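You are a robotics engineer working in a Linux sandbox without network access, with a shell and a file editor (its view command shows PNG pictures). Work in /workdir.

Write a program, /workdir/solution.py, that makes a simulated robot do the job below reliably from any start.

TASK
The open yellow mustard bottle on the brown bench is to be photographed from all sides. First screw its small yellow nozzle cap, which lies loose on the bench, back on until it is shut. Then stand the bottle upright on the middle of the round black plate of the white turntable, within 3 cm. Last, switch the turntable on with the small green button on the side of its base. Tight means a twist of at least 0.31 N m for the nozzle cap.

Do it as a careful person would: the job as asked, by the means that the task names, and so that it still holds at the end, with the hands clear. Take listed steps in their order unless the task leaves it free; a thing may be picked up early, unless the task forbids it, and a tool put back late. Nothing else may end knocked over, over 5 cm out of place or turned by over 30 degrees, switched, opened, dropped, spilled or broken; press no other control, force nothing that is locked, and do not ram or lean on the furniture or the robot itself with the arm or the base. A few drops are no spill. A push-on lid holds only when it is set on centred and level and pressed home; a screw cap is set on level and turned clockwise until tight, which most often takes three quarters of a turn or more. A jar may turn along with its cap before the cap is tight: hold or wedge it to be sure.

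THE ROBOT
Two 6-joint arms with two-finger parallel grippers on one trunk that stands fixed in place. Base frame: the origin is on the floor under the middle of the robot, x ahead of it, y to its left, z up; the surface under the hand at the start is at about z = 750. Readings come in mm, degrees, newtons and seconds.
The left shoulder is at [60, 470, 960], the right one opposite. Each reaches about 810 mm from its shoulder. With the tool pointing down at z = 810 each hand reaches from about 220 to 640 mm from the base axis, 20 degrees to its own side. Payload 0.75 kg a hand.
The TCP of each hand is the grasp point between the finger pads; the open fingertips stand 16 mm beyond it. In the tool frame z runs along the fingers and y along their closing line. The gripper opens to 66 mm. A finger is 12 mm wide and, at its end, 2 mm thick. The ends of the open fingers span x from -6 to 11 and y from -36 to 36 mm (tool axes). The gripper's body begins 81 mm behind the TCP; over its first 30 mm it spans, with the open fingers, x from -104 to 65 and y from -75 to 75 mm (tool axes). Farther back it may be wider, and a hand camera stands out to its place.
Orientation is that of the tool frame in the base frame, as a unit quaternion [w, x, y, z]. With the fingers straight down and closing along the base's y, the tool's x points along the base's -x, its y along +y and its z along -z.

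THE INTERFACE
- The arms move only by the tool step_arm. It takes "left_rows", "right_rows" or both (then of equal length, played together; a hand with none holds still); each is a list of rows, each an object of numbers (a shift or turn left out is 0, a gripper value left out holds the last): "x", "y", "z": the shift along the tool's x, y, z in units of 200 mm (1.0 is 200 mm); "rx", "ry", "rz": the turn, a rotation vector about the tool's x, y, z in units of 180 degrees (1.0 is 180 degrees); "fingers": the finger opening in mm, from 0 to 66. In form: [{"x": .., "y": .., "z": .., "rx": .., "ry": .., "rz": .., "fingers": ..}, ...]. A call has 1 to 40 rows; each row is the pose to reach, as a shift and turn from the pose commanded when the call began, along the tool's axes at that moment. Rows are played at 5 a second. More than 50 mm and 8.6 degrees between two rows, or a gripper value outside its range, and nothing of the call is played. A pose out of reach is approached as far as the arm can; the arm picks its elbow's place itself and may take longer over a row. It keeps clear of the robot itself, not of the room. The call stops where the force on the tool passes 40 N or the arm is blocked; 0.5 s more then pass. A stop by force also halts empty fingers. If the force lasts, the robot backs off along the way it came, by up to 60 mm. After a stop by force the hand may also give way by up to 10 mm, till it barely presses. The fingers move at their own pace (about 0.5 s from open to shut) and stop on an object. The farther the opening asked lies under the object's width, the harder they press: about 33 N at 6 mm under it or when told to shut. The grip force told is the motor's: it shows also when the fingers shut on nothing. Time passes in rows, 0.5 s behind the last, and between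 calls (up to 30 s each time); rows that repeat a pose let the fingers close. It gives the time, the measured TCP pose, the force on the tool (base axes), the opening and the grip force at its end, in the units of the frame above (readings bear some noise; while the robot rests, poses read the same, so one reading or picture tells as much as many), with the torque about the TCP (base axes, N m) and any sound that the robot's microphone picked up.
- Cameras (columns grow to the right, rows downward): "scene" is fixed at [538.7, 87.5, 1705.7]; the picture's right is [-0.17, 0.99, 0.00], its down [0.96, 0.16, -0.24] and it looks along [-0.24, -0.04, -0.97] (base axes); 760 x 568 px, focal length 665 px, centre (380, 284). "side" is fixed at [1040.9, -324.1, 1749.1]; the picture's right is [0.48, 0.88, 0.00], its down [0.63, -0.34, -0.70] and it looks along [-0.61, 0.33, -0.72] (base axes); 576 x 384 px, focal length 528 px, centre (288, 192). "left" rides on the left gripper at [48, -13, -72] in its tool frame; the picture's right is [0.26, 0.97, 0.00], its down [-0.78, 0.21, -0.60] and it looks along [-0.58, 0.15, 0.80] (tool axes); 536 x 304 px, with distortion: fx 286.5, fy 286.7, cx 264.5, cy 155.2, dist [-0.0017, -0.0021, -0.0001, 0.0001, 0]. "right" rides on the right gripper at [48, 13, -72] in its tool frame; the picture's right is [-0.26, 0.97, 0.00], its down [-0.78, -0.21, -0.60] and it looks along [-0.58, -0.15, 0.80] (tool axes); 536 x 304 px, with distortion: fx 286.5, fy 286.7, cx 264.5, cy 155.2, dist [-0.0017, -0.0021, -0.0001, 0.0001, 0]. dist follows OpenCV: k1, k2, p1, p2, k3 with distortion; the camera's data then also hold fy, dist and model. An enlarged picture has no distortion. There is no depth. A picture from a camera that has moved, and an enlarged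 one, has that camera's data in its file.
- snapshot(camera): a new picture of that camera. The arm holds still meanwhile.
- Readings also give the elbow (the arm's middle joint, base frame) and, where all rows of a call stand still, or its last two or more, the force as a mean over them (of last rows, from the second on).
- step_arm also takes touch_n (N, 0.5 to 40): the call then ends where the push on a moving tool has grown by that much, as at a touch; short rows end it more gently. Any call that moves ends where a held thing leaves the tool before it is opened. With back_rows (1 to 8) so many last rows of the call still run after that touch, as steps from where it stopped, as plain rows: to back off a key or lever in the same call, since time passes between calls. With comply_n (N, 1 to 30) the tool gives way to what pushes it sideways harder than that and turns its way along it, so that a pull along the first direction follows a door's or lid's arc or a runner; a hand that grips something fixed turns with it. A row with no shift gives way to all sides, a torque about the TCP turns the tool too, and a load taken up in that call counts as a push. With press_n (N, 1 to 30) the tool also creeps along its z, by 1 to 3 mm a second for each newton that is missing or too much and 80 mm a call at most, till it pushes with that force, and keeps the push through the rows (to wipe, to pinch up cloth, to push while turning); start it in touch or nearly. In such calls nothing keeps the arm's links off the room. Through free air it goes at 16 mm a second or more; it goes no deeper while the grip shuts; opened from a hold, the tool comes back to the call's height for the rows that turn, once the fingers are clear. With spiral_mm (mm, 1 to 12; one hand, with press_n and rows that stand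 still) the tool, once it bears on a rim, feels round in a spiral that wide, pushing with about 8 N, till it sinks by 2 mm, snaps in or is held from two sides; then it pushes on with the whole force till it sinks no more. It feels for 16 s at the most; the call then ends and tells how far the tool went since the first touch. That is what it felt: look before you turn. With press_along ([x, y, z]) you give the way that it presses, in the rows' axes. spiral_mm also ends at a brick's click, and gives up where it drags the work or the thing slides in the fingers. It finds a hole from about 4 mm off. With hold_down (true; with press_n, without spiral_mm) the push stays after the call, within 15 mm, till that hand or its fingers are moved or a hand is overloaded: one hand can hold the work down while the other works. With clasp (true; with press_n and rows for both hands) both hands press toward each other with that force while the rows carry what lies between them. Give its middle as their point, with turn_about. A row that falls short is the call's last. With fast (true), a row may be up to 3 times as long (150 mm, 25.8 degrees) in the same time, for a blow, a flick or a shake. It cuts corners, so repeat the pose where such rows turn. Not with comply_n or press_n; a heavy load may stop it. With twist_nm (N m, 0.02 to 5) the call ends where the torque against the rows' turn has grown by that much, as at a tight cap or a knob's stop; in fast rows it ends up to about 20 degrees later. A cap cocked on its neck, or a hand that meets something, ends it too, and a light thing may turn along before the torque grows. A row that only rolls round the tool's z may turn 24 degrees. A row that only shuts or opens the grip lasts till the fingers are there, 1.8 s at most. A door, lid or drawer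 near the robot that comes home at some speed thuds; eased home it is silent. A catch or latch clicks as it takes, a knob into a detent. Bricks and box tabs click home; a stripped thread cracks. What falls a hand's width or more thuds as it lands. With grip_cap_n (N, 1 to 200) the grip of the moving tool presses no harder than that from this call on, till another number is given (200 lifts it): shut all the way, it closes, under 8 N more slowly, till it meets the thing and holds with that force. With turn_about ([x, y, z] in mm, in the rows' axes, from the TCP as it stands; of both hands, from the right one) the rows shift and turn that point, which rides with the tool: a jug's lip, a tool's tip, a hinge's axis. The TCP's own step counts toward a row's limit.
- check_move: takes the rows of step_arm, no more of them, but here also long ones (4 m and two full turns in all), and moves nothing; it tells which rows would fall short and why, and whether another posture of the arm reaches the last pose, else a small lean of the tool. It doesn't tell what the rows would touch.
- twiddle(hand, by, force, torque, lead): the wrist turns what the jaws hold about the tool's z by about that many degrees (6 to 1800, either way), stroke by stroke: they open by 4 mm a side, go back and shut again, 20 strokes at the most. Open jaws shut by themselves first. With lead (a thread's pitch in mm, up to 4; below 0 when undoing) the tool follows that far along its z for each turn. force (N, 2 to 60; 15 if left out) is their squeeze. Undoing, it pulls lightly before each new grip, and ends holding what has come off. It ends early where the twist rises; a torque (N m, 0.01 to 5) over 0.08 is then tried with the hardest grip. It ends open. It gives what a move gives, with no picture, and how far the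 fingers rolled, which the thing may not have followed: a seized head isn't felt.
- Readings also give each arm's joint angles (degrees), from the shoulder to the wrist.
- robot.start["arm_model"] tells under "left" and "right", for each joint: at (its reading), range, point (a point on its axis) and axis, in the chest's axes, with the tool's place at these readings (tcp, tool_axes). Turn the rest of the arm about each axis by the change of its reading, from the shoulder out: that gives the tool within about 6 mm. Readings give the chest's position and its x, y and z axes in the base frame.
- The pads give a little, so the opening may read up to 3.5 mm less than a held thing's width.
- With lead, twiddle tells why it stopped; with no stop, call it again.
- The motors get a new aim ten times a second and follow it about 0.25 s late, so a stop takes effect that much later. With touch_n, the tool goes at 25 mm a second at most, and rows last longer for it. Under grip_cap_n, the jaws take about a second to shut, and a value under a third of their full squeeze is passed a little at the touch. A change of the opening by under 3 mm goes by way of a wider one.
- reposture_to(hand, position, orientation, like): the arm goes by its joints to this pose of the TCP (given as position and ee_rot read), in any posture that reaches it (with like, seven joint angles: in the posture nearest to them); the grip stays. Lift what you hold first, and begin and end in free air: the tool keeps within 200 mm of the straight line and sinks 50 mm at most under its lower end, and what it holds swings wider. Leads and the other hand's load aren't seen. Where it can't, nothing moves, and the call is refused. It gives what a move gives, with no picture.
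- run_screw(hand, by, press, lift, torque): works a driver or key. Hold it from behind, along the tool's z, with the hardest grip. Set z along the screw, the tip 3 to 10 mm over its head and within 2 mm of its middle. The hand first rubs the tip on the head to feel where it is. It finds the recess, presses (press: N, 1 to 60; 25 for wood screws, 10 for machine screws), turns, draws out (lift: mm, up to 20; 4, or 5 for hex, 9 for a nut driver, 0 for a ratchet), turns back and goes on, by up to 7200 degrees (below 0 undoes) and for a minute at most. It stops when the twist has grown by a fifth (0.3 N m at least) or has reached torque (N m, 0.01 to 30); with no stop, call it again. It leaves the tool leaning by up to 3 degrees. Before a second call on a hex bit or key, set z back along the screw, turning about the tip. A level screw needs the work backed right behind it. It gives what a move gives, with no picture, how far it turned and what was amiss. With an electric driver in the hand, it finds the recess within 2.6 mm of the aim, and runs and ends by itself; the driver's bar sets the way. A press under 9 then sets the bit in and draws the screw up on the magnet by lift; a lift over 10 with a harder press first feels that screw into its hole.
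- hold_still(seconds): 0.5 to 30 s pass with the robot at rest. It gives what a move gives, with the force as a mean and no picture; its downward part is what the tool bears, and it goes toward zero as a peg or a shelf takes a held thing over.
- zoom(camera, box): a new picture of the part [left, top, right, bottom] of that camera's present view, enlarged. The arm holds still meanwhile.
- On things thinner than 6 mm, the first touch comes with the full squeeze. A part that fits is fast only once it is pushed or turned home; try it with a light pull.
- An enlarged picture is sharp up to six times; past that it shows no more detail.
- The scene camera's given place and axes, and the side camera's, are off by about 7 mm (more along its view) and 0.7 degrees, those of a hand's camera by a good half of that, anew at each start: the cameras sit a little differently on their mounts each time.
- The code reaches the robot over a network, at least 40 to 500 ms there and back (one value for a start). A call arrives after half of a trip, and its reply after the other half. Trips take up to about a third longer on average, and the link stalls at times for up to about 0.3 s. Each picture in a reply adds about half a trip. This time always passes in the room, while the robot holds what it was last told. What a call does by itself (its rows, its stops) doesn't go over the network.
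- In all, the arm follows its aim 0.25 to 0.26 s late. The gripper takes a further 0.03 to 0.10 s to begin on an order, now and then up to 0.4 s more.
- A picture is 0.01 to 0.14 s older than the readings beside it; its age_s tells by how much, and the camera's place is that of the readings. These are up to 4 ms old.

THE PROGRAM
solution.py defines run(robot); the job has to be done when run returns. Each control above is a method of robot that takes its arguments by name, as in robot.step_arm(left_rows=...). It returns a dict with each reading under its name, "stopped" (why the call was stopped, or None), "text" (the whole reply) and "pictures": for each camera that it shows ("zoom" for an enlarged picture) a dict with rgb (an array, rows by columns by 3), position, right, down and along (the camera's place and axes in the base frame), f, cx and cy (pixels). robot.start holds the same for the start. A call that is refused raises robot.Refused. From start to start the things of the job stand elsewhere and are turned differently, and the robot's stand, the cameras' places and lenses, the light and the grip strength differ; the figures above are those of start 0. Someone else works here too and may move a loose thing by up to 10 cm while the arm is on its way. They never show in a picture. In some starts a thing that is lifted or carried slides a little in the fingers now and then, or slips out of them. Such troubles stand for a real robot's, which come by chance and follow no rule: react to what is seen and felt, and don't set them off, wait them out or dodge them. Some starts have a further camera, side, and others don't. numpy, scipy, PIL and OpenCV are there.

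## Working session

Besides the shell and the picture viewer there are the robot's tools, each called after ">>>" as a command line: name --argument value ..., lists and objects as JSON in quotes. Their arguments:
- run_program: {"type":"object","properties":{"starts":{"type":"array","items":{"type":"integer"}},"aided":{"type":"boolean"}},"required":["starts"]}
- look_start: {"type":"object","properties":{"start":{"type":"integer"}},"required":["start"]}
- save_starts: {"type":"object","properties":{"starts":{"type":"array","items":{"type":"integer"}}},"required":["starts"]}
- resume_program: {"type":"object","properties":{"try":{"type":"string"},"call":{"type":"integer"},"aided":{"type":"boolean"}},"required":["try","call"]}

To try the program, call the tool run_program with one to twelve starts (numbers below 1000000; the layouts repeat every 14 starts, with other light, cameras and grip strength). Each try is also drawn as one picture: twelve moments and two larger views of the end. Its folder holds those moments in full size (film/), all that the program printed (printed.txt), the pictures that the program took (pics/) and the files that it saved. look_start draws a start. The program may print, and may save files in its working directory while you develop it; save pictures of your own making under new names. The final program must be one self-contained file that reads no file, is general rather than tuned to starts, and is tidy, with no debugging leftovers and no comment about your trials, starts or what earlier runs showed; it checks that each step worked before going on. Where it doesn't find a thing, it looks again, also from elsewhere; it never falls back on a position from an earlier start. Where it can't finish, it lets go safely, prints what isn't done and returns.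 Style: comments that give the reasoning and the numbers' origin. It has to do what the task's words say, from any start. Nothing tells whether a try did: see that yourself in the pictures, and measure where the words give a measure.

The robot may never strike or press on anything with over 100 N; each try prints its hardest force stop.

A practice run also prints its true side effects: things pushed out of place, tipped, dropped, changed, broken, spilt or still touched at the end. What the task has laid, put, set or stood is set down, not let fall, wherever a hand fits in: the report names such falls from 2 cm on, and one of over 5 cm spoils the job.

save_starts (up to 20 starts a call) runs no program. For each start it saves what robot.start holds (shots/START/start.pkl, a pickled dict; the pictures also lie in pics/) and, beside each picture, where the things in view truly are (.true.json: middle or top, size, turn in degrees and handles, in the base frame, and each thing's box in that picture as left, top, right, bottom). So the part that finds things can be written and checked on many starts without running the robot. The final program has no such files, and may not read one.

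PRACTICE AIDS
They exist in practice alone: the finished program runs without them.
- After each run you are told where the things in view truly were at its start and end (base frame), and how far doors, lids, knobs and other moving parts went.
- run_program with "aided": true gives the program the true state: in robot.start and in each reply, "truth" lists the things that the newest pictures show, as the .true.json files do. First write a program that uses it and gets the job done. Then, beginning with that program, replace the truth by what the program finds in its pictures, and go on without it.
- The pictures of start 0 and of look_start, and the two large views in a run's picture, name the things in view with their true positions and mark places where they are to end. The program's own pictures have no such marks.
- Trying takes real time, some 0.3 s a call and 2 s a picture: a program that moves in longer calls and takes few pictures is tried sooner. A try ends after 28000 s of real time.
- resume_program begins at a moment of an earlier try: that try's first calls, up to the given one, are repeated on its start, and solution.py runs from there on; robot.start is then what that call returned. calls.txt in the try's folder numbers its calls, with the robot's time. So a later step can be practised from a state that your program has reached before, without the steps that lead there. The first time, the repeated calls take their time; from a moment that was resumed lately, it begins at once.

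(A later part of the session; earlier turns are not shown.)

```bash
cd /workdir; cat src/c_vision.py src/d_things.py
```

```text
# ---------------------------------------------------------------- pictures

class View:
    """A picture with its camera; pixel (0, 0) covers the square from 0 to 1."""

    def __init__(self, picture, shift=(0.0, 0.0, 0.0)):
        self.rgb = np.asarray(picture["rgb"], np.float32)
        self.size = np.array(self.rgb.shape[1::-1])
        self.axes = np.stack([picture["right"], picture["down"], picture["along"]], axis=1).astype(float)
        self.origin = np.asarray(picture["position"], float) + shift
        self.f = np.array([picture["f"], picture.get("fy", picture["f"])], float)
        self.centre = np.array([picture["cx"], picture["cy"]], float)
        self.k1, self.k2 = picture["dist"][:2] if picture.get("dist") is not None else (0.0, 0.0)

    def stretch(self, flat):
        r2 = np.minimum((flat**2).sum(-1, keepdims=True), 2.0)
        return 1 + self.k1 * r2 + self.k2 * r2**2

    def project(self, points):
        local = (points - self.origin) @ self.axes
        flat = local[..., :2] / np.maximum(local[..., 2:], 1.0)
        return self.centre + self.f * flat * self.stretch(flat)

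    def rays(self, pixels):
        flat = (np.asarray(pixels, float) - self.centre) / self.f
        flat = flat / self.stretch(flat / self.stretch(flat))
        rays = np.concatenate([flat, np.ones_like(flat[..., :1])], axis=-1) @ self.axes.T
        return rays / np.linalg.norm(rays, axis=-1, keepdims=True)

    def at_height(self, pixels, z):
        rays = self.rays(pixels)
        return self.origin + rays * (z - self.origin[2]) / np.minimum(rays[..., 2:], -1e-3)

    def scale(self, point):
        """Pixels per mm at that point."""
        return self.f[0] / max((point - self.origin) @ self.axes[:, 2], 1.0)

    def shows(self, points, margin=0.0):
        pixels = self.project(points)
        return ((pixels > margin) & (pixels < self.size - margin)).all(-1)

    def yellow(self):
        """Green over the mean of red and blue is 0.25 to 0.35 of the red on yellow plastic, under 0.06 on the bench."""
        red, green, blue = cv2.GaussianBlur(self.rgb, (0, 0), 0.7).transpose(2, 0, 1)
        excess = green - (red + blue) / 2
        mask = (excess > 0.14 * red) & (blue < 0.55 * red) & (red > 0.92 * green) & (red > 45)
        mask |= (excess > 17) & (red > 248) & (green > 235)  # overexposed, it pales toward white
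        mask = mask.astype(np.uint8)
        cv2.drawContours(mask, blobs(mask, 30), -1, 1, cv2.FILLED)  # over label and mouth
        return cv2.morphologyEx(mask, cv2.MORPH_OPEN, np.ones((3, 3), np.uint8))


def sample(image, pixels):
    """The image's values at these places, which must have two or three axes."""
    places = np.asarray(pixels, np.float32).reshape(len(pixels), -1, 2) - 0.5
    values = cv2.remap(image, places, None, cv2.INTER_LINEAR, borderMode=cv2.BORDER_REPLICATE)
    return values.reshape(np.shape(pixels)[:-1] + image.shape[2:])


def blobs(mask, least):
    """The outer contours of the mask's parts of at least that area, largest first."""
    found = cv2.findContours(mask, cv2.RETR_EXTERNAL, cv2.CHAIN_APPROX_NONE)[0]
    return sorted((c for c in found if cv2.contourArea(c) >= least), key=cv2.contourArea, reverse=True)


def outline(view, contour, count=160):
    """Points on a yellow blob's own edge, to a fraction of a pixel; not where a finger or the frame cuts it."""
    ring = contour[:, 0].astype(float) + 0.5
    tangent = np.roll(ring, -3, axis=0) - np.roll(ring, 3, axis=0)
    outward = tangent[:, ::-1] * [-1, 1] / np.maximum(np.linalg.norm(tangent, axis=1, keepdims=True), 1e-6)
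    pick = np.unique(np.linspace(0, len(ring) - 1, count).astype(int))
    ring, outward = ring[pick], outward[pick]
    steps = np.linspace(-3.5, 4.5, 33)
    across = ring[:, None] + steps[:, None] * outward[:, None]
    colours = sample(view.rgb, across)
    # Green over red and blue tells yellow from brown; red over blue tells it from a green wall. The clearer one is used.
    both = np.moveaxis(colours @ np.array([[-0.5, 0.25], [1.0, 0.0], [-0.5, -0.25]]), -1, 0)
    contrast = both[..., :6].mean(-1) - both[..., -6:].mean(-1)
    profile = both[contrast.argmax(0), np.arange(len(ring))]
    inside, outside = profile[:, :6].mean(1), profile[:, -6:].mean(1)
    share = np.clip((profile - outside[:, None]) / np.maximum(inside - outside, 1.0)[:, None], 0, 1)
    points = ring + (steps[0] + (share.sum(1) - 0.5) * (steps[1] - steps[0]))[:, None] * outward
    light = colours[:, [0, -4]].max(-1)
    free = light[:, 1] > 0.3 * light[:, 0]  # the black fingers are mostly under a third as bright as the plastic
    return points[free & (inside - outside > 10) & ((ring > 4) & (ring < view.size - 4)).all(1)]


# ---------------------------------------------------------------- shapes

class Solid:
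    """A union of upright parts, each given as rows of height, half length, half width and squareness."""

    def __init__(self, *parts):
        self.parts = [np.array(part, float).T for part in parts]
        self.height = max(part[0, -1] for part in self.parts)
        self.radius = np.hypot(self.height / 2, max(part[1].max() for part in self.parts))

    def middle(self, pose):
        return pose[0] + pose[1][:, 2] * self.height / 2

    def distance(self, points):
        """Roughly the distance outside the surface; zero exactly on it."""
        x, y, z = abs(points[..., 0]) + 1e-6, abs(points[..., 1]) + 1e-6, points[..., 2]
        radius, nearest = np.hypot(x, y), np.inf
        for heights, *columns in self.parts:
            length, width, power = (np.interp(z, heights, column) for column in columns)
            side = radius * (1 - ((x / length) ** power + (y / width) ** power) ** (-1 / power))
            nearest = np.minimum(nearest, np.maximum(side, np.maximum(heights[0] - z, z - heights[-1])))
        return nearest

    def graze(self, pose, origin, rays):
        """By what angle (radians) each ray passes outside the solid; below zero it goes through it."""
        start, rays = (origin - pose[0]) @ pose[1], rays @ pose[1]
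        depth, span = rays @ (UP * self.height / 2 - start), self.radius
        for count in (33, 9, 7):
            depths = depth[:, None] + np.linspace(-span, span, count)
            distance = self.distance(start + depths[..., None] * rays[:, None])
            depth, span = depths[np.arange(len(rays)), distance.argmin(1)], 2 * span / (count - 1)
        return distance.min(1) / np.maximum(depth, 40.0)


def round_part(*rows):
    return [(z, radius, radius, 2.0) for z, radius in rows]


def moved(pose, change, height):
    """The pose shifted by change[:3] and turned by change[3:] about its axis' point at that height."""
    axes = from_rotvec(change[3:]) @ pose[1]
    return pose[0] + change[:3] + height * (pose[1][:, 2] - axes[:, 2]), axes


def robust_fit(misses, doubt, scales, inner=1.0):
    """Gauss-Newton on misses (px) with a Cauchy loss of falling scale, held to zero by a prior of spread `doubt`.

    Misses below zero are judged on `inner` times that scale.
    """
    x, prior = np.zeros(len(doubt)), 1 / np.asarray(doubt, float) ** 2
    for scale in scales:
        miss = misses(x)
        slope = np.stack([(misses(x + step) - miss) / 0.1 for step in 0.1 * np.eye(len(x))], axis=1)
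        # Neighbouring edge points err together, so each counts as a tenth of a measurement.
        weight = 0.1 / (scale**2 + (miss / np.where(miss < 0, inner, 1.0)) ** 2)
        x -= np.linalg.solve(slope.T @ (slope * weight[:, None]) + np.diag(prior), slope.T @ (weight * miss) + prior * x)
    return x


def fit_outline(view, points, *things, coarse=12.0):
    """Poses at which the things' joint silhouette runs through the points, and the share of these that it meets.

    Each thing is a solid, a guess of its pose and the doubt of that guess (3 in mm, 3 in degrees). `coarse` is how
    many mm the guessed outline may be off.
    """
    rays = view.rays(points)

    def poses(changes):
        return [moved(guess, change, solid.height / 2) for (solid, guess, _), change in zip(things, changes.reshape(-1, 6))]

    def misses(changes):
        return view.f[0] * np.min([thing[0].graze(pose, view.origin, rays) for thing, pose in zip(things, poses(changes))], axis=0)

    # Labels, glare and fingers only ever bite into the outline, so points inside it are trusted less.
    solid, guess, _ = things[-1]
    per_mm = view.scale(solid.middle(guess))
    scales = np.maximum(per_mm * np.r_[np.geomspace(coarse, 0.4, 10), 0.4, 0.4], 0.6)
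    changes = robust_fit(misses, np.concatenate([doubt for _, _, doubt in things]), scales, inner=0.6)
    return poses(changes), np.mean(abs(misses(changes)) < 2.5 * scales[-1])


# Both shapes were fitted to the things' outlines in pictures from all sides; z counts from the foot.
BOTTLE = Solid([(0, 42.4, 23.3, 2.86), (3, 44.3, 25.3, 2.86), (8, 45.3, 26.1, 2.86), (16, 45.6, 26.4, 2.86),
                (28, 45.3, 26.4, 2.86), (42, 43.7, 25.4, 2.86), (56, 41.9, 24.6, 2.86), (70, 41.6, 24.4, 2.87),
                (84, 43.3, 24.9, 2.87), (98, 45.1, 26.3, 2.81), (110, 44.6, 26.3, 2.76), (120, 43.3, 25.9, 2.72),
                (128, 40.9, 24.3, 2.72), (135, 36.8, 21.8, 2.72), (141, 29.1, 19.2, 2.33), (146, 22.0, 17.6, 2.0),
                (149, 18.0, 16.7, 2.0)], round_part((100, 15.4), (160, 15.4)))
CAP = Solid(round_part((0, 18.3), (10.8, 18.5), (11.8, 18.3)), round_part((10, 12.5), (16.5, 12.5)),
            round_part((10, 10.0), (20, 10.0), (23, 9.3), (26, 7.9), (29, 6.4), (33, 4.5), (34, 3.8)))
SHUT_DEPTH = 8.0  # how far the shut cap reaches down over the neck
SHUT_BOTTLE = Solid(*(part.T for part in BOTTLE.parts), *(part.T + (BOTTLE.height - SHUT_DEPTH, 0, 0, 0) for part in CAP.parts))
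PLATE_Z, PLATE_RADIUS = 797.0, 88.0
BASE_Z, BASE_HALF = 786.0, 95.0  # the turntable's square white base
BUTTON_Z, BUTTON_OUT = 769.0, 99.0  # the button's face, from the floor and from the plate's axis


def spread(across, height, lean, spin):
    """A pose's doubt: mm sideways and in height, degrees of lean and about the upright."""
    return np.array([across, across, height, lean, lean, spin], float)


def standing(place, heading=0.0, z=BENCH_Z):
    return np.array([place[0], place[1], z]), turn(2, heading)


def area(view, contour, z):
    """A blob's area in square mm, were it at that height."""
    return cv2.contourArea(contour) / view.scale(view.at_height(contour[:, 0].mean(0), z)) ** 2


def yellow_share(view, solid, pose):
    """How much of the solid's silhouette is yellow, of what is in the picture and not behind something black."""
    rng = np.random.default_rng(0)
    points = rng.uniform(-1, 1, (3000, 3)) * solid.radius + UP * solid.height / 2
    points = pose[0] + points[solid.distance(points) < -1] @ pose[1].T
    pixels = view.project(points[view.shows(points)])
    if len(pixels) < 10:
        return 0.0
    mask = view.yellow()
    for blob in blobs(mask, 30):  # label and glare count as bottle
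        cv2.fillConvexPoly(mask, cv2.convexHull(blob), 1)
    yellow, light = sample(mask, pixels) > 0, sample(view.rgb, pixels).max(-1)
    seen = yellow | (light > 0.45 * np.median(light[yellow])) if yellow.any() else ~yellow
    return float(yellow[seen].mean())


# ---------------------------------------------------------------- the hand cameras' mounts

def mount_error(view):
    """How far a hand camera truly sits from its given place, from the open fingers' edges; `view` is in tool axes."""
    # A fingertip's edges as a line of corners, fitted to many pictures: far side, end, near side.
    corners = np.array([(-5.1, 33, -9), (-0.8, 33, 16), (9.1, 33, 16), (9.0, 35, 16), (14.4, 39, -4)])
    points, outward = [], []
    for side in (-1, 1):
        for first, count in ((0, 10), (1, 6), (3, 10)):
            ends = corners[first:first + 2] * (1, side, 1)
            points.append(ends[0] + np.linspace(0.15, 0.85, count)[:, None] * (ends[1] - ends[0]))
            along = side * np.diff(view.project(ends), axis=0)[0]
            outward.append(np.tile(along[::-1] * (1, -1) / np.linalg.norm(along), (count, 1)))
    points, outward = np.concatenate(points), np.concatenate(outward)
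    light, error = np.log(cv2.GaussianBlur(view.rgb.max(-1), (0, 0), 1.0) + 10), np.zeros(3)
    for step, count, reach in ((1.5, 10, 3.0), (0.4, 5, 1.5)):
        errors = error + step * (np.indices([2 * count + 1] * 3).reshape(3, -1).T - count)
        pixels = view.project(points - errors[:, None])
        contrast = np.clip(sample(light, pixels + reach * outward) - sample(light, pixels - reach * outward), -0.5, 0.8)
        error = errors[contrast.mean(1).argmax()]
    return error


# ---------------------------------------------------------------- the bench from above

CELL = 2.0  # mm
GRID = np.stack(np.meshgrid(np.arange(180, 800, CELL), np.arange(-560, 560, CELL), indexing="ij"), axis=-1)


def from_above(view, z):
    """The picture laid out on the level plane at that height, and where it has any content."""
    points = np.dstack([GRID, np.full(GRID.shape[:2], z)])
    return sample(view.rgb, view.project(points)), view.shows(points)


def disc(radius):
    size = 2 * int(radius / CELL) + 1
    return cv2.getStructuringElement(cv2.MORPH_ELLIPSE, (size, size))


def ring_points(centre, radius, z, count=72):
    angles = np.linspace(0, 2 * np.pi, count, endpoint=False)[:, None]
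    radius = np.atleast_1d(radius)
    return np.stack([centre[0] + radius * np.cos(angles), centre[1] + radius * np.sin(angles), z + 0 * radius * angles], axis=-1)


def find_turntable(view):
    """The pose of the plate's top, its x across one of the base's sides, or None."""
    rgb, seen = from_above(view, PLATE_Z)
    # The plate is dark and both the base and the bench are bright in red.
    light = np.log(rgb[..., 0] + 10)
    distance = np.hypot(*(np.indices((101, 101)) - 50)) * CELL
    inner, outer = abs(distance - PLATE_RADIUS + 12) < 4, abs(distance - PLATE_RADIUS - 7) < 4
    response = cv2.filter2D(light, -1, outer / outer.sum() - inner / inner.sum())
    centre = GRID[np.unravel_index(np.argmax(response * seen), seen.shape)]
    radii = PLATE_RADIUS + np.arange(-12, 12.1, 0.5)
    rays = ring_points(centre, radii, PLATE_Z)
    rise = np.gradient(cv2.GaussianBlur(np.log(sample(view.rgb[..., 0], view.project(rays)) + 10), (7, 1), 0), axis=1)
    edge = rays[np.arange(len(rays)), rise.argmax(1), :2]
    fit = least_squares(lambda c: np.linalg.norm(edge - c[:2], axis=1) - c[2], [*centre, PLATE_RADIUS], loss="cauchy")
    if np.mean(abs(fit.fun) < 3) < 0.55 or abs(fit.x[2] - PLATE_RADIUS) > 7:
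        return None
    # The base's corners are the only things round the plate that are bright in blue, at every 90 degrees.
    blue = sample(view.rgb[..., 2], view.project(ring_points(fit.x, np.arange(102, 122, 3.0), BASE_Z, 180))).mean(1)
    waves = np.fft.fft(blue)
    if abs(waves[4]) < 0.12 * abs(waves[0]):
        return None
    return standing(fit.x, wrap(-np.degrees(np.angle(waves[4])) / 4 - 45, 90), PLATE_Z)


def find_bench(view):
    """The bench's outline (a convex contour in mm) and the spots of it that something hides."""
    rgb, seen = from_above(view, BENCH_Z)
    red, green, blue = cv2.GaussianBlur(rgb, (0, 0), 1.0).transpose(2, 0, 1) + 1
    # Wood has 0.6 to 0.8 as much green as red and under 0.6 as much blue; floor, robot and white cloth have more blue.
    brown = seen & (green > 0.5 * red) & (green < 0.87 * red) & (blue < 0.66 * red) & (red > 40)
    if brown.any():  # in warm light the floor passes for brown too, but the bench is most of it
        brown &= blue / red < np.percentile((blue / red)[brown], 35) + 0.11
    parts = blobs(cv2.morphologyEx(brown.astype(np.uint8), cv2.MORPH_OPEN, disc(10)), 20000 / CELL**2)
    if not parts:
        return None, np.empty((0, 2))
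    hull = cv2.convexHull(np.concatenate(parts))
    inside = cv2.erode(cv2.fillConvexPoly(np.zeros(seen.shape, np.uint8), hull, 1), disc(8)) > 0
    other = cv2.morphologyEx((inside & seen & ~brown).astype(np.uint8), cv2.MORPH_OPEN, disc(8))
    return (GRID[0, 0] + CELL * hull[:, 0, ::-1]).astype(np.float32), GRID[::6, ::6][other[::6, ::6] > 0]


def yellow_parts(view, mask, least, z):
    """The mask's blobs of at least that many square mm that lie over the bench's part of the room."""
    places = [(blob, view.at_height(blob[:, 0].mean(0) + 0.5, z)) for blob in blobs(mask, 30)]
    return [(blob, place) for blob, place in places
            if (place[:2] > GRID[0, 0]).all() and (place[:2] < GRID[-1, -1]).all() and area(view, blob, z) > least]


def find_bottle(view, solid, plate):
    """The pose of the bottle standing upright on the bench or on the plate, or None."""
    # From above it covers 4300 square mm, from any other side more.
    for blob, _ in yellow_parts(view, view.yellow(), 2500, BENCH_Z + 95)[:3]:
        points, pixel = outline(view, blob), blob[:, 0].mean(0) + 0.5
        on_plate = plate is not None and np.linalg.norm((view.at_height(pixel, PLATE_Z + 95) - plate[0])[:2]) < PLATE_RADIUS
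        floor = PLATE_Z if on_plate else BENCH_Z
        if len(points) > 30:
            place = view.at_height(pixel, floor + 95)
            fits = [fit_outline(view, points, (solid, standing(place, heading, floor), spread(30, 0.1, 0.5, 30)))
                    for heading in (0, 60, 120)]
            (pose,), share = max(fits, key=lambda fit: fit[1])
            if share > 0.5 and yellow_share(view, solid, pose) > 0.7:
                return pose
    return None


def without(view, mask, solid, pose, margin):
    """The mask less the solid's silhouette, widened by that many mm."""
    pixels = np.stack([columns, rows], axis=1) + 0.5
    covered = view.f[0] * solid.graze(pose, view.origin, view.rays(pixels)) < margin * view.scale(solid.middle(pose))
    mask = mask.copy()
    mask[rows[covered], columns[covered]] = 0
    return cv2.morphologyEx(mask, cv2.MORPH_OPEN, np.ones((3, 3), np.uint8))


def find_cap(view, bottle):
    """The pose of the cap standing on the bench, or None."""
    mask = view.yellow() if bottle is None else without(view, view.yellow(), BOTTLE, bottle, 3.0)
    # From above it covers 1075 square mm.
    for blob, place in yellow_parts(view, mask, 450, BENCH_Z + 12):
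        points = outline(view, blob)
        if area(view, blob, BENCH_Z + 12) < 1800 and len(points) > 15:
            (pose,), share = fit_outline(view, points, (CAP, standing(place), spread(10, 0.1, 0.5, 0.1)), coarse=5)
            if share > 0.5:
                return pose
    return None
```

```bash
cd /workdir; cat src/e_plan.py
```

```text
# ---------------------------------------------------------------- planning

# The joints' ranges of the arm model, the elbow's from where the arm is straight.
RANGES = np.array([(-175, 175), (-104, 70), (CRANK, 178), (-175, 175), (-105, 126), (-175, 175)], float)
# The open hand as balls (tool x, y, z, radius): fingers, rail, camera, the bracket on its back, wrist.
HAND_BALLS = np.array([(4, 35, 10, 6), (4, -35, 10, 6), (4, 41, -20, 12), (4, -41, -20, 12), (4, 46, -52, 20),
                       (4, -46, -52, 20), (0, 56, -96, 23), (0, -56, -96, 23), (0, 0, -100, 30), (52, 0, -72, 22),
                       (-55, 0, -100, 22), (-92, 0, -105, 24), (0, 0, -150, 38), (0, 0, -200, 42)], float)
BOTTLE_BALLS = np.array([(x, 0, z, 27) for x in (-19, 19) for z in (22, 70, 115)], float)
PLATFORM_X, PLATFORM_Z = 175.0, 830.0  # the front edge of the robot's own platform, measured in the scene pictures
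CLUTTER_Z = 870.0  # things of no known height are taken to be 12 cm high
TRAVEL_Z = 1060.0  # a swing sinks 50 mm at most and the hand reaches 70 mm under the TCP: this clears the bottle
AMPLE = 45.0  # more margin than this (mm) is no better: hand and scene camera together are off by up to so much

HOLD_PITCH = 10.0  # so flat, the holding hand's bracket stays under and outside the other hand's camera
LOOK_BACK, LOOK_UP = 130.0, 35.0
CAP_GRIP = np.array([1.5, 0.0, 18.0])  # the cap's foot in tool axes: between the pads, 2 mm beyond the fingertips


def shifted(pose, shift):
    return pose[0] + shift, pose[1]


def aloft(pose, z=TRAVEL_Z):
    return np.r_[pose[0][:2], max(z, pose[0][2])], pose[1]


def backed(pose, back, up=0.0):
    """A hand's pose drawn back on the level, to the side its camera looks from, and raised."""
    ahead = np.cross(pose[1][:, 1], UP)
    return shifted(pose, up * UP - back * ahead / np.linalg.norm(ahead))


def facing(thing, heading):
    """The same upright thing, with its x turned to that heading about its own axis."""
    return thing[0], swing(UP, thing[1][:, 2]) @ turn(2, heading)


def neck(bottle, gap=0.0):
    """The bottle's pose, moved up its axis to that gap over its mouth."""
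    return shifted(bottle, (BOTTLE.height + gap) * bottle[1][:, 2])


def heading_of(pose):
    """The heading of a thing's x, or of a hand that closes sideways."""
    return bearing(pose[1][:, 1]) - 90


def work_heading(bottle):
    """The right hand's heading over the bottle: its camera faces a broad side, with most of the wrist's roll to come."""
    radial = bearing(bottle[0] - SHOULDER["right"])
    return radial + 60 - wrap(radial - heading_of(bottle) - 30, 180)


def bottle_grip(bottle, pitch):
    """The hand's pose across the bottle's narrow width, coming along the bottle's x."""
    axes = bottle[1] @ tool_axes(0, pitch)
    height = np.interp(pitch, (25, 55), (84, 104))  # at the waist; higher for a steep hand, whose body must clear the neck
    return bottle[0] + height * bottle[1][:, 2] + 4 * axes[:, 2], axes


def cap_grip(cap):
    axes = cap[1] @ tool_axes(0, 90)
    return cap[0] - axes @ CAP_GRIP, axes


def way_in(grip):
    look = backed(grip, LOOK_BACK, LOOK_UP)
    return [aloft(look), look, backed(grip, 70), grip]


def cap_way_in(grip):
    look = backed(grip, 60, 130)
    return [aloft(look), look, backed(grip, 45, 35), shifted(grip, 20 * UP), grip]


def placed(balls, pose):
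    return np.c_[pose[0] + balls[:, :3] @ pose[1].T, balls[:, 3]]


def clearance(balls, posts):
    """The least gap between the balls and the upright posts (x, y, top, radius) or the robot's platform."""
    aside = np.linalg.norm(balls[:, None, :2] - posts[:, :2], axis=2) - posts[:, 3]
    gaps = np.hypot(np.maximum(aside, 0), np.maximum(balls[:, 2:3] - posts[:, 2], 0)).min(1, initial=np.inf)
    platform = np.hypot(np.maximum(balls[:, 0] - PLATFORM_X, 0), np.maximum(balls[:, 2] - PLATFORM_Z, 0))
    return (np.minimum(gaps, platform) - balls[:, 3]).min()


def ease(hand, poses, posts, load=None, beat=-np.inf, like=None):
    """The least margin, of reach, joint range and room, along straight moves through these poses.

    A degree counts as 2 mm. `load` is balls in tool axes. The wrist is pitched as it is in the pose `like`, or in the
    first one. The answer comes early once it is no more than `beat`.
    """
    balls = HAND_BALLS if load is None else np.r_[HAND_BALLS, load]
    least, q = AMPLE, alike(hand, poses[0], inverse(hand, *(like or poses[0])))
    for (start, start_axes), (end, end_axes) in zip(poses[:1] + poses, poses):
        twist = to_rotvec(end_axes @ start_axes.T)
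        count = 1 + int(max(np.linalg.norm(end - start) / 45, np.linalg.norm(twist) / 15))
        for share in np.arange(1, count + 1) / count:
            pose = start + share * (end - start), from_rotvec(share * twist) @ start_axes
            before, q = q, alike(hand, pose, q)
            reach = UPPER_ARM + FOREARM - np.linalg.norm(pose[0] - HAND * pose[1][:, 2] - SHOULDER[hand])
            # A straight wrist is avoided like a joint's end, and so is any place where a joint has to whirl round.
            joints = min((q - RANGES[:, 0]).min(), (RANGES[:, 1] - q).min(), abs(q[4]), 75 - abs(q - before).max())
            least = min(least, reach, 2 * joints, clearance(placed(balls, pose), posts))
            if least <= beat:
                return least
    return least


def strength(hand, pose):
    """The shoulder's margin for lifting the full bottle in this pose; 1 N m counts as 40 mm of reach."""
    q, wrist = inverse(hand, *pose), pose[0] - HAND * pose[1][:, 2] - SHOULDER[hand]
    out = level(bearing(wrist))
    levers = UPPER_ARM * np.sin(np.radians(q[1] + CRANK)), wrist @ out, (pose[0] - SHOULDER[hand]) @ out
    # Links and bottle as 0.8, 0.9 and 1.1 kg at elbow, wrist and TCP: the shoulder stalls at about 14 N m of that.
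    return 40 * (13.9 - 9.81e-3 * np.dot((0.8, 0.9, 1.1), levers))


def best(options, margin):
    """The first option of the greatest margin(option, beat), and that margin."""
    choice, most = None, -np.inf
    for option in options:
        value = margin(option, most)
        if value > most:
            choice, most = option, value
    return choice, most


def fan(heading, step, widest):
    """Headings to either side of one, nearest first."""
    return sorted(heading + np.arange(-widest, widest + 1, step), key=lambda h: abs(h - heading))


def as_posts(balls):
    return np.c_[balls[:, :2], balls[:, 2] + balls[:, 3], balls[:, 3]]


class Layout:
    """What stands where, as the cameras saw it from afar; None for a thing that was not found."""

    def __init__(self, shape):
        self.shape = shape  # the bottle's, open or shut
        self.bottle = self.cap = self.plate = self.bench = None
        self.clutter = np.empty((0, 2))

    def posts(self, bottle=None, cap=None):
        """The turntable and the clutter as posts, with the bottle and the cap if their poses are given."""
        posts = [(x, y, CLUTTER_Z, 10) for x, y in self.clutter]
        if self.plate is not None:
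            posts.append((*self.plate[0][:2], PLATE_Z, PLATE_RADIUS))
            posts += [(*(self.plate[0] + self.plate[1] @ (x, y, 0))[:2], BASE_Z, 42) for x in (-58, 58) for y in (-58, 58)]
        if bottle is not None:
            posts += [(*(bottle[0] + x * bottle[1][:, 0])[:2], bottle[0][2] + self.shape.height, 27) for x in (-19, 19)]
        if cap is not None:
            posts.append((*cap[0][:2], cap[0][2] + CAP.height, 19))
        return np.array(posts).reshape(-1, 4)

    def ends(self):
        """The bottle's pose with its x toward either end."""
        return [facing(self.bottle, heading_of(self.bottle) + flip) for flip in (0, 180)]

    def cap_pick(self, bottle):
        """The cap's pose, turned as the right hand best takes it while the left holds the bottle, and the margin."""
        posts = np.r_[self.posts(bottle), as_posts(placed(HAND_BALLS, bottle_grip(bottle, HOLD_PITCH)))]

        def margin(cap, beat):
            grip = cap_grip(cap)
            return ease("right", cap_way_in(grip)[::-1] + [aloft(grip), grip], posts, beat=beat)

        return best([facing(self.cap, h) for h in fan(bearing(self.cap[0] - SHOULDER["right"]), 25, 125)], margin)

    def holding(self, bottle, beat=-np.inf):
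        """The margin for the left hand to hold the bottle there, coming along its x, while the right works over it."""
        foot = min(cv2.pointPolygonTest(self.bench, tuple(map(float, ball[:2])), True) - 27
                   for ball in placed(BOTTLE_BALLS[::3], bottle))
        hold, over = bottle_grip(bottle, HOLD_PITCH), cap_grip(facing(neck(bottle, 75), work_heading(bottle)))
        least = min(foot, strength("left", hold), ease("right", [over], self.posts(), beat=beat))
        if least > beat:
            least = min(least, ease("left", way_in(hold)[::-1], self.posts(cap=self.cap), beat=beat))
        return least

    def capping(self):
        """The bottle's and the cap's poses, turned for capping it where it stands, and the margin."""
        bottle, margin = best(self.ends(), self.holding)
        cap, cap_margin = self.cap_pick(bottle)
        return bottle, cap, min(margin, cap_margin)

    def workplaces(self):
        """The best places for capping the bottle, as (pose, margin)."""
        found = []
        for place in product(np.arange(290, 521, 20), np.arange(-260, 61, 20)):
            radial = bearing(place - SHOULDER["left"][:2])
            bottle, value = best([standing(place, h) for h in fan(radial, 15, 30)], self.holding)
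            if value > 10:
                room = clearance(placed(BOTTLE_BALLS, bottle), self.posts(cap=self.cap))
                found.append((bottle, min(value, room, self.cap_pick(bottle)[1])))
        return sorted(found, key=lambda place: (-place[1], np.linalg.norm(place[0][0] - self.bottle[0])))[:40]

    def plate_places(self):
        """The plate's middle with the bottle turned any way, least turned from how the left arm would bring it first."""
        swept = bearing(self.plate[0] - SHOULDER["left"]) - bearing(self.bottle[0] - SHOULDER["left"])
        return [(standing(self.plate[0], h, PLATE_Z), AMPLE) for h in fan(heading_of(self.bottle) + swept, 15, 90)]

    def move_for(self, goals):
        """The easiest way to bring the bottle to one of the goals (pose, margin), and its margin.

        The way is a hand, its pitch, the bottle's pose, how far it is slid toward the hand, the lift and the goal.
        """
        others, everything = self.posts(cap=self.cap), self.posts(self.bottle, self.cap)
        pitches = (55, 70, 40, 25, 10) if self.shape is BOTTLE else (40, 25, 10)  # a steep hand would meet the nozzle
        grips = []
        for hand, pitch, start in product(("left", "right"), pitches, self.ends()):
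            grip = bottle_grip(start, pitch)
            balls = placed(BOTTLE_BALLS, start)
            load = np.c_[(balls[:, :3] - grip[0]) @ grip[1], balls[:, 3]]
            way = way_in(grip)[::-1]
            reached = min(ease(hand, way[:3], others), ease(hand, way[2:], everything, like=grip))
            # Far out the shoulder cannot lift the bottle, so the bench bears it for the first part of the way.
            slide, value = best((0, 40, 80, 120), lambda slide, _: min(
                reached, strength(hand, backed(grip, slide)),
                ease(hand, [backed(grip, slide / 2), backed(grip, slide)], others, load, like=grip) if slide else AMPLE))
            grips.append((hand, pitch, start, slide, load, value))

        def margin(option, beat):
            (hand, pitch, start, slide, load, grip_margin), (goal, goal_margin), lift = option
            cost = lift / 10  # carried low, it falls less far if it slips
            least, rise = min(grip_margin, goal_margin), goal[0][2] - start[0][2]
            if least - cost <= beat or lift < rise + 30:
                return -np.inf
            grip, last = bottle_grip(start, pitch), bottle_grip(goal, pitch)
            carried = [backed(grip, slide, lift), shifted(last, (lift - rise) * UP)]
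            least = min(least, strength(hand, last))
            # Low over the plate it is where it belongs, so only the hand's room counts for a move on the plate.
            for poses, balls in ((carried, load if start[0][2] < PLATE_Z else None), (carried[1:] + way_in(last)[::-1], None)):
                if least - cost > beat:
                    least = min(least, ease(hand, poses, others, balls, beat + cost, like=grip))
            return least - cost

        grips.sort(key=lambda grip: -grip[-1])
        goals = [(facing(goal, heading_of(goal) + flip), value) for goal, value in goals for flip in (0, 180)]
        option, value = best(product(grips, goals, (30, 90, 140)), margin)
        if option is None:
            return None, value
        grip, (goal, _), lift = option
        return (*grip[:4], lift, goal), value + lift / 10
```

```bash
cd /workdir; cat src/f_hand.py src/g_job.py src/dev.py
```

```text
# ---------------------------------------------------------------- a hand with its camera

OPEN = 66.0


class Setback(Exception):
    """A step did not work; the hands let go and the job goes on from a fresh look."""


def composed(outer, inner):
    return outer[0] + outer[1] @ inner[0], outer[1] @ inner[1]


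def inverted(pose):
    return -pose[0] @ pose[1], pose[1].T


class Hand(Arm):
    """An arm steered by its own camera.

    The motors' readings are off by centimetres and degrees, but by nearly the same over a short way. So a thing is
    located in the frame of the readings, and located again at every step toward it.
    """

    def __init__(self, session, hand):
        super().__init__(session, hand)
        self.mount = np.zeros(3)
        self.grip = OPEN

    def look(self):
        picture = self.session.call("snapshot", camera=self.hand)["pictures"][self.hand]
        return View(picture, self.pose[1] @ self.mount)

    def calibrate(self):
        view, (position, axes) = self.look(), self.pose
        view.origin, view.axes = (view.origin - position) @ axes, axes.T @ view.axes
        self.mount += mount_error(view)

    def go(self, pose, **options):
        stopped = self.move(*pose, **options)
        dmove(self, pose, stopped)  # DEV
        if stopped:
            raise Setback(f"the {self.hand} arm was stopped: {stopped}")

    def carry(self, pose, stretch=40.0, **options):
        """Go in short stretches, so that a load that slides from between the fingers is not dragged along."""
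        start, start_axes = self.pose
        twist = to_rotvec(pose[1] @ start_axes.T)
        count = 1 + int(max(np.linalg.norm(pose[0] - start) / stretch, np.linalg.norm(twist) / stretch * 2))
        for share in np.arange(1, count + 1) / count:
            self.go((start + share * (pose[0] - start), from_rotvec(share * twist) @ start_axes), step=12, **options)
            if self.read("opening") < self.grip - 6:
                raise Setback(f"the {self.hand} hand's load has slipped")

    def close(self, narrowest, widest, thing):
        self.grip = self.fingers(0)
        if not narrowest < self.grip < widest:
            raise Setback(f"the {self.hand} fingers did not close on the {thing}")

    def let_go(self):
        """Open with the arm at ease, so that it does not spring."""
        self.sag, self.band = SAG, HALF_BAND
        self.relax()
        self.grip = self.fingers(OPEN)

    def swing_to(self, pose):
        """To a pose at travel height, by way of the same height."""
        if self.pose[0][2] < TRAVEL_Z - 25:
            self.go(aloft(self.pose))
        try:
            stopped = self.repose(*pose)
        except self.session.robot.Refused as refusal:
            stopped = str(refusal)
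        dmove(self, pose, stopped)  # DEV
        if stopped:
            raise Setback(f"the {self.hand} arm could not swing over: {stopped}")

    def park(self):
        """Beside the bench, out of every fixed camera's way."""
        side = -SENSE[self.hand]
        pose = np.array([260.0, 520.0 * side, TRAVEL_Z + 20]), tool_axes(15 * side, 90)
        if np.linalg.norm(self.pose[0] - pose[0]) > 60:
            self.swing_to(pose)

    def toward(self, goal, seen, heading):
        """A goal found from a thing as seen, which truly stands upright at that heading.

        The wrist's errors turn the camera but hardly the way that the arm moves, so the way is turned back by them.
        """
        at = self.pose[0]
        return at + turn(2, heading) @ seen[1].T @ (goal[0] - at), goal[1]

    def steer(self, aim, within, degrees, tries=6):
        """Correct the pose until aim(), which looks, asks for less than `within` (mm, tool axes) and those degrees."""
        for attempt in range(tries + 1):
            position, axes = aim()
            at, at_axes = self.pose
            miss, twist = (position - at) @ at_axes, to_rotvec(axes @ at_axes.T)
            dlog("     steer", miss, twist @ at_axes)  # DEV
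            if (abs(miss) <= within).all() and np.linalg.norm(twist) <= degrees:
                return True
            if attempt == tries:
                return False
            if np.linalg.norm(miss) > 8:
                self.go((position, axes))
            else:
                # What is nearly right is left alone, so that the sticky shoulder is not jerked loose for it.
                self.nudge(at_axes @ np.where(abs(miss) > 0.5 * np.asarray(within), miss, 0), twist)

    def touch_down(self, most, push=7.0):
        """Sink until the command is `push` mm farther under the reading than it was in free air; False if it never is."""
        free = self.pose[0][2] - self.command[0][2]
        for _ in range(int((most + push) / 6) + 1):
            stopped = self.nudge(-6 * UP)
            dlog("     down", self.pose[0], round(self.pose[0][2] - self.command[0][2] - free, 1), self.read("contact_force"), self.lag, stopped or "")  # DEV
            if stopped or self.pose[0][2] - self.command[0][2] > free + push:
                return not (stopped and "left the tool" in stopped)
        return False

    def locate(self, solid, guess, doubt, view=None):
        """The pose of a yellow thing near `guess`, or of the likeliest blob elsewhere if somebody has moved it."""
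        view = view or self.look()
        middle, found = solid.middle(guess), []
        size = (solid.radius * view.scale(middle)) ** 2
        for blob in blobs(view.yellow(), 0.15 * size)[:3]:
            points, ray = outline(view, blob), view.rays(blob[:, 0].mean(0))
            if len(points) < 25:
                continue
            on_ray = view.origin + ray * np.linalg.norm(middle - view.origin)
            for start in (guess, shifted(guess, on_ray - middle)):
                (pose,), share = fit_outline(view, points, (solid, start, doubt), coarse=solid.radius / 7)
                sound = pose[1][2, 2] > np.cos(np.radians(15)) and abs(pose[0][2] - guess[0][2]) < 50
                if sound and share > 0.5 and yellow_share(view, solid, pose) > 0.7:
                    found.append((share, pose))
        dfit(view, solid, found)  # DEV
        if not found:
            raise Setback(f"the {self.hand} camera does not find the {'cap' if solid is CAP else 'bottle'}")
        return max(found, key=lambda fit: fit[0])[1]


# ---------------------------------------------------------------- the job

class Job:
    def __init__(self, robot):
        self.session = Session(robot)
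        self.hands = {name: Hand(self.session, name) for name in ("left", "right")}
        self.left, self.right = self.hands.values()

    def fixed_view(self, camera):
        return View(self.session.call("snapshot", camera=camera)["pictures"][camera])

    def park(self):
        for hand in (self.right, self.left):
            hand.park()

    def survey(self):
        self.park()
        layout = Layout()
        view = self.fixed_view("scene")
        layout.bottle = find_bottle(view)
        layout.cap = find_cap(view, layout.bottle)
        layout.plate = find_turntable(view)
        layout.bench, spots = find_bench(view)
        rays = view.rays(view.project(np.c_[spots, np.full(len(spots), BENCH_Z)]))
        keep = np.linalg.norm(spots - layout.plate[0][:2], axis=1) > 165
        for solid, pose in ((BOTTLE, layout.bottle), (CAP, layout.cap)):
            keep &= solid.graze(pose, view.origin, rays) > 0.012
        layout.clutter = spots[keep]
        dlog("survey", layout.bottle[0], round(heading_of(layout.bottle)), layout.cap[0], layout.plate[0], len(layout.clutter))  # DEV
        return layout

    def grasp_bottle(self, hand, bottle, pitch):
        """Close the hand on the bottle, coming along its x; returns its pose in the frame of the hand's readings."""
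        high, look = way_in(bottle_grip(bottle, pitch))[:2]
        heading = heading_of(bottle)

        def goal(back, up=0.0):
            return hand.toward(backed(bottle_grip(bottle, pitch), back, up), bottle, heading)

        def aim(back, up=0.0, doubt=spread(6, 6, 2, 3)):
            nonlocal bottle
            bottle = hand.locate(BOTTLE, bottle, doubt)
            return goal(back, up)

        hand.swing_to(high)
        hand.go(look)
        hand.go(aim(100, 10, spread(30, 15, 4, 5)))
        hand.go(aim(70))
        if not hand.steer(lambda: aim(70), (8, 3, 8), 2.5):
            raise Setback("the hand does not line up with the bottle")
        hand.go(goal(35), step=12)
        with suppress(Setback):  # so near, glare may hide the outline; the last estimate then stands
            aim(0, 0, spread(4, 3, 1, 1))
        hand.go(goal(0), step=12)
        dtruth(self.session, "before closing")  # DEV
        hand.close(43, 58, "bottle")
        dtruth(self.session, f"closed {hand.grip}")  # DEV
        return bottle

    def relocate(self, layout):
        (name, pitch, start, slide, lift, goal), margin = layout.move_for(layout.workplaces())
        dlog("relocate", name, pitch, slide, lift, goal[0], round(heading_of(goal)), round(margin))  # DEV
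        hand = self.hands[name]
        seen = self.grasp_bottle(hand, start, pitch)
        grip = hand.pose
        spin = turn(2, heading_of(goal) - heading_of(start))
        end = seen[0] + goal[0] - start[0] + spin @ (grip[0] - seen[0]), spin @ grip[1]
        if slide:
            hand.carry(backed(grip, slide), free=False)
            dtruth(self.session, "slid")  # DEV
        hand.sag, hand.band = LOADED_SAG, LOADED_BAND
        hand.carry(backed(grip, slide, lift))
        dtruth(self.session, "lifted")  # DEV
        hand.carry(shifted(end, lift * UP))
        dtruth(self.session, "carried")  # DEV
        hand.carry(shifted(end, 20 * UP))
        hand.touch_down(50)
        dtruth(self.session, "down")  # DEV
        hand.let_go()
        dtruth(self.session, "open")  # DEV
        hand.go(backed(hand.pose, 100, 5), step=15)
        dtruth(self.session, "back")  # DEV

    def grasp_cap(self, cap):
        hand = self.right
        high, look = cap_way_in(cap_grip(cap))[:2]
        heading = heading_of(cap)
        hand.swing_to(high)
        hand.go(look)
        cap = hand.locate(CAP, cap, spread(30, 15, 3, 0.1))

        def aim(back, up):
            nonlocal cap
            cap = facing(hand.locate(CAP, cap, spread(6, 6, 3, 0.1)), heading)
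            return hand.toward(backed(cap_grip(cap), back, up), cap, heading)

        hand.go(backed(cap_grip(cap), 45, 40))
        hand.go(aim(0, 22), step=15)
        hand.go(aim(0, 0), step=8)
        hand.steer(lambda: aim(0, 0), (1.5, 2.5, 2.2), 1.5)
        hand.close(31, 41, "cap")
        dtruth(self.session, f"closed {hand.grip}")  # DEV
        held = composed(inverted(hand.pose), cap)
        hand.carry(shifted(hand.pose, 39 * UP))
        held = composed(inverted(hand.pose), hand.locate(CAP, composed(hand.pose, held), spread(3, 3, 3, 0.1)))
        dlog("in hand", held[0], held[1][:, 2] * 57)  # DEV
        return held

    def sight(self, bottle):
        """The bottle as the empty right hand sees it from its working posture, where the whole outline shows."""
        hand, heading = self.right, heading_of(bottle)

        def post(gap):
            return backed(cap_grip(facing(neck(bottle, gap), heading + 90)), 55)

        hand.swing_to(aloft(post(100)))
        for gap, doubt in ((100, spread(30, 15, 4, 5)), (60, spread(6, 6, 3, 3)), (35, spread(4, 4, 2, 2))):
            hand.go(post(gap))
            bottle = hand.locate(BOTTLE, bottle, doubt)
        return bottle

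    def seat_cap(self, held, bottle):
        hand = self.right
        heading = heading_of(bottle) + 90

        def above(gap):
            up, axes = bottle[1][:, 2], tool_axes(heading, 90)
            axes = swing(axes @ held[1][:, 2], up) @ axes
            return hand.toward((neck(bottle, gap)[0] - axes @ held[0], axes), bottle, heading - 90)

        def aim(gap, doubt, coarse):
            nonlocal bottle, held
            view = hand.look()
            points = np.concatenate([outline(view, blob, 220) for blob in blobs(view.yellow(), 400)[:3]])
            (cap, bottle), share = fit_outline(view, points, (CAP, composed(hand.pose, held), spread(0.3, 0.3, 0.3, 0.1)),
                                               (BOTTLE, bottle, doubt), coarse=coarse)
            dfit2(view, [(CAP, cap), (BOTTLE, bottle)], share, points)  # DEV
            dtruth(self.session, "")  # DEV
            return above(gap)

        hand.go(above(70))
        hand.go(aim(40, spread(10, 3, 0.02, 3), 10), step=12)
        hand.go(aim(20, spread(4, 2, 0.02, 2), 4), step=8)
        hand.steer(lambda: aim(20, spread(4, 1, 0.02, 2), 4), (2, 2, 6), 1.5)
        hand.go(above(8), step=6)
        hand.steer(lambda: aim(8, spread(3, 1, 0.02, 1), 3), (1.2, 1.2, 5), 1.5)
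        hand.touch_down(25)
        aim(0, spread(3, 1, 0.02, 1), 3)


def run(robot):
    job = Job(robot)
    dstart(job)  # DEV
    job.park()
    for hand in job.hands.values():
        hand.calibrate()
        dlog("mount", hand.mount)  # DEV
    job.relocate(job.survey())
    layout = job.survey()
    cap, margin = layout.cap_pick(layout.bottle)
    bottle, margin2 = best(layout.ends(), layout.workplace)
    dlog("margins", round(margin), round(margin2), round(heading_of(cap)))  # DEV
    seen = job.sight(bottle)
    held = job.grasp_cap(cap)
    R = job.right
    R.go(aloft(R.pose, 1000))
    R.go((bottle[0] + 250 * UP + 160 * level(heading_of(bottle)), tool_axes(heading_of(bottle) + 90, 90)))
    job.grasp_bottle(job.left, bottle, HOLD_PITCH)
    job.left.touch_down(10)
    dtruth(job.session, 'pressed')
    held = composed(inverted(R.pose), R.locate(CAP, composed(R.pose, held), spread(3, 3, 3, 0.1)))
    dlog("in hand", held[0], held[1][:, 2] * 57)  # DEV
    job.seat_cap(held, seen)
    dlog('STATE', repr((held, seen, R.command, R.sag)))
    for k in range(7):
        R.nudge(np.zeros(3), 20 * R.command[1][:, 2])
        dlog('turn', R.pose[0], R.joints[5].round(), R.lag, R.read('wrist_torque'), R.read('opening'))
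    dtruth(job.session, 'turned')


# ---- dev helpers
import pickle
from PIL import Image
np.set_printoptions(suppress=True, linewidth=200, precision=1)
DEV = {'n': 0, 'log': open('log.txt', 'w', buffering=1), 'calls': 0}
def dlog(*a): print(f"[{DEV['calls']}]", *a, file=DEV['log'])
def dstart(job):
    s = job.session; DEV['aided'] = 'truth' in s.robot.start; call = s.call
    def counted(control, **k):
        o = call(control, **k); DEV['calls'] += 1
        ex = [l for l in o['text'].split('\n') if l.strip() and not l.startswith(('left', 'right', 'chest', 'time', 'truth', 'It is', 'picture'))]
        ex = [l for l in ex if not l.startswith('stops so far')]
        if ex and control != 'snapshot' and control != 'zoom': dlog('   TEXT', control, ' | '.join(ex)[:300])
        if 'pictures' in o and o['pictures']: DEV['last'] = o
        return o
    s.call = counted
def dmove(a, pose, stopped):
    dlog('   mv', a.hand[0], a.pose[0], 'err', a.pose[0] - pose[0], to_rotvec(a.pose[1] @ pose[1].T), 'q', np.round(a.joints).astype(int), a.read('opening'), stopped or '')
def dtruth(s, tag, show=('nozzle cap', 'mustard bottle')):
    if not DEV['aided']: return dlog('  ', tag)
    T = {}
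    for cam in ('side', 'scene', 'right'):
        if cam in s.robot.start['pictures'] or cam != 'side':
            try: o = s.call('snapshot', camera=cam)
            except Exception: continue
            for t in o.get('truth') or []: T.setdefault(t['name'], t)
            if all(n in T for n in show): break
    dlog('   T', tag, ' | '.join(f"{n[:3]} {T[n]['centre']} y{T[n]['yaw']} t{T[n]['tilt']}" for n in show if n in T), np.subtract(T[show[0]]['centre'], T[show[1]]['centre']) if all(n in T for n in show) else ''); return T
def ddraw(view, things, name, points=()):
    im = view.rgb.astype(np.uint8).copy(); a = np.radians(np.arange(0, 360, 8))
    for solid, pose in things:
        for part in solid.parts:
            for z, l, w, p in part.T[[0, len(part.T) // 2, -1]]:
                c, sn = np.cos(a), np.sin(a); P = np.c_[l * np.sign(c) * abs(c) ** (2 / p), w * np.sign(sn) * abs(sn) ** (2 / p), 0 * a + z]
                for u in view.project(pose[0] + P @ pose[1].T): cv2.circle(im, tuple(np.clip(u, -999, 9999).astype(int).tolist()), 0, (0, 0, 255))
    for u in points: cv2.circle(im, tuple(u.astype(int).tolist()), 0, (255, 0, 0))
    Image.fromarray(im).save(name)
def dfit(view, solid, found):
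    n = DEV['calls']; b = max(found, key=lambda f: f[0]) if found else None
    ddraw(view, [(solid, b[1])] if b else [], f'f{n:03d}.png')
    pickle.dump({'pic': DEV['last']['pictures'], 'origin': view.origin}, open(f'f{n:03d}.pkl', 'wb'))
    dlog('    fit', 'cap' if solid is CAP else 'bottle', [round(float(f[0]), 2) for f in found], *((b[1][0], 'up', b[1][1][:2, 2] * 57.3, 'hd', round(heading_of(b[1]))) if b else ()))
def dfit2(view, things, share, points):
    n = DEV['calls']; ddraw(view, things, f'f{n:03d}.png', points); (_, c), (_, b) = things
    pickle.dump({'pic': DEV['last']['pictures'], 'origin': view.origin, 'poses': (c, b)}, open(f'f{n:03d}.pkl', 'wb'))
    neck = b[0] + 160 * b[1][:, 2]
    dlog('    fit2', round(float(share), 2), 'neck', neck, 'up', b[1][:2, 2] * 57.3, 'hd', round(heading_of(b)), 'cap-neck', c[0] - neck, 'capup', c[1][:2, 2] * 57.3, 'capmid-botmid', CAP.middle(c) - BOTTLE.middle(b))
```

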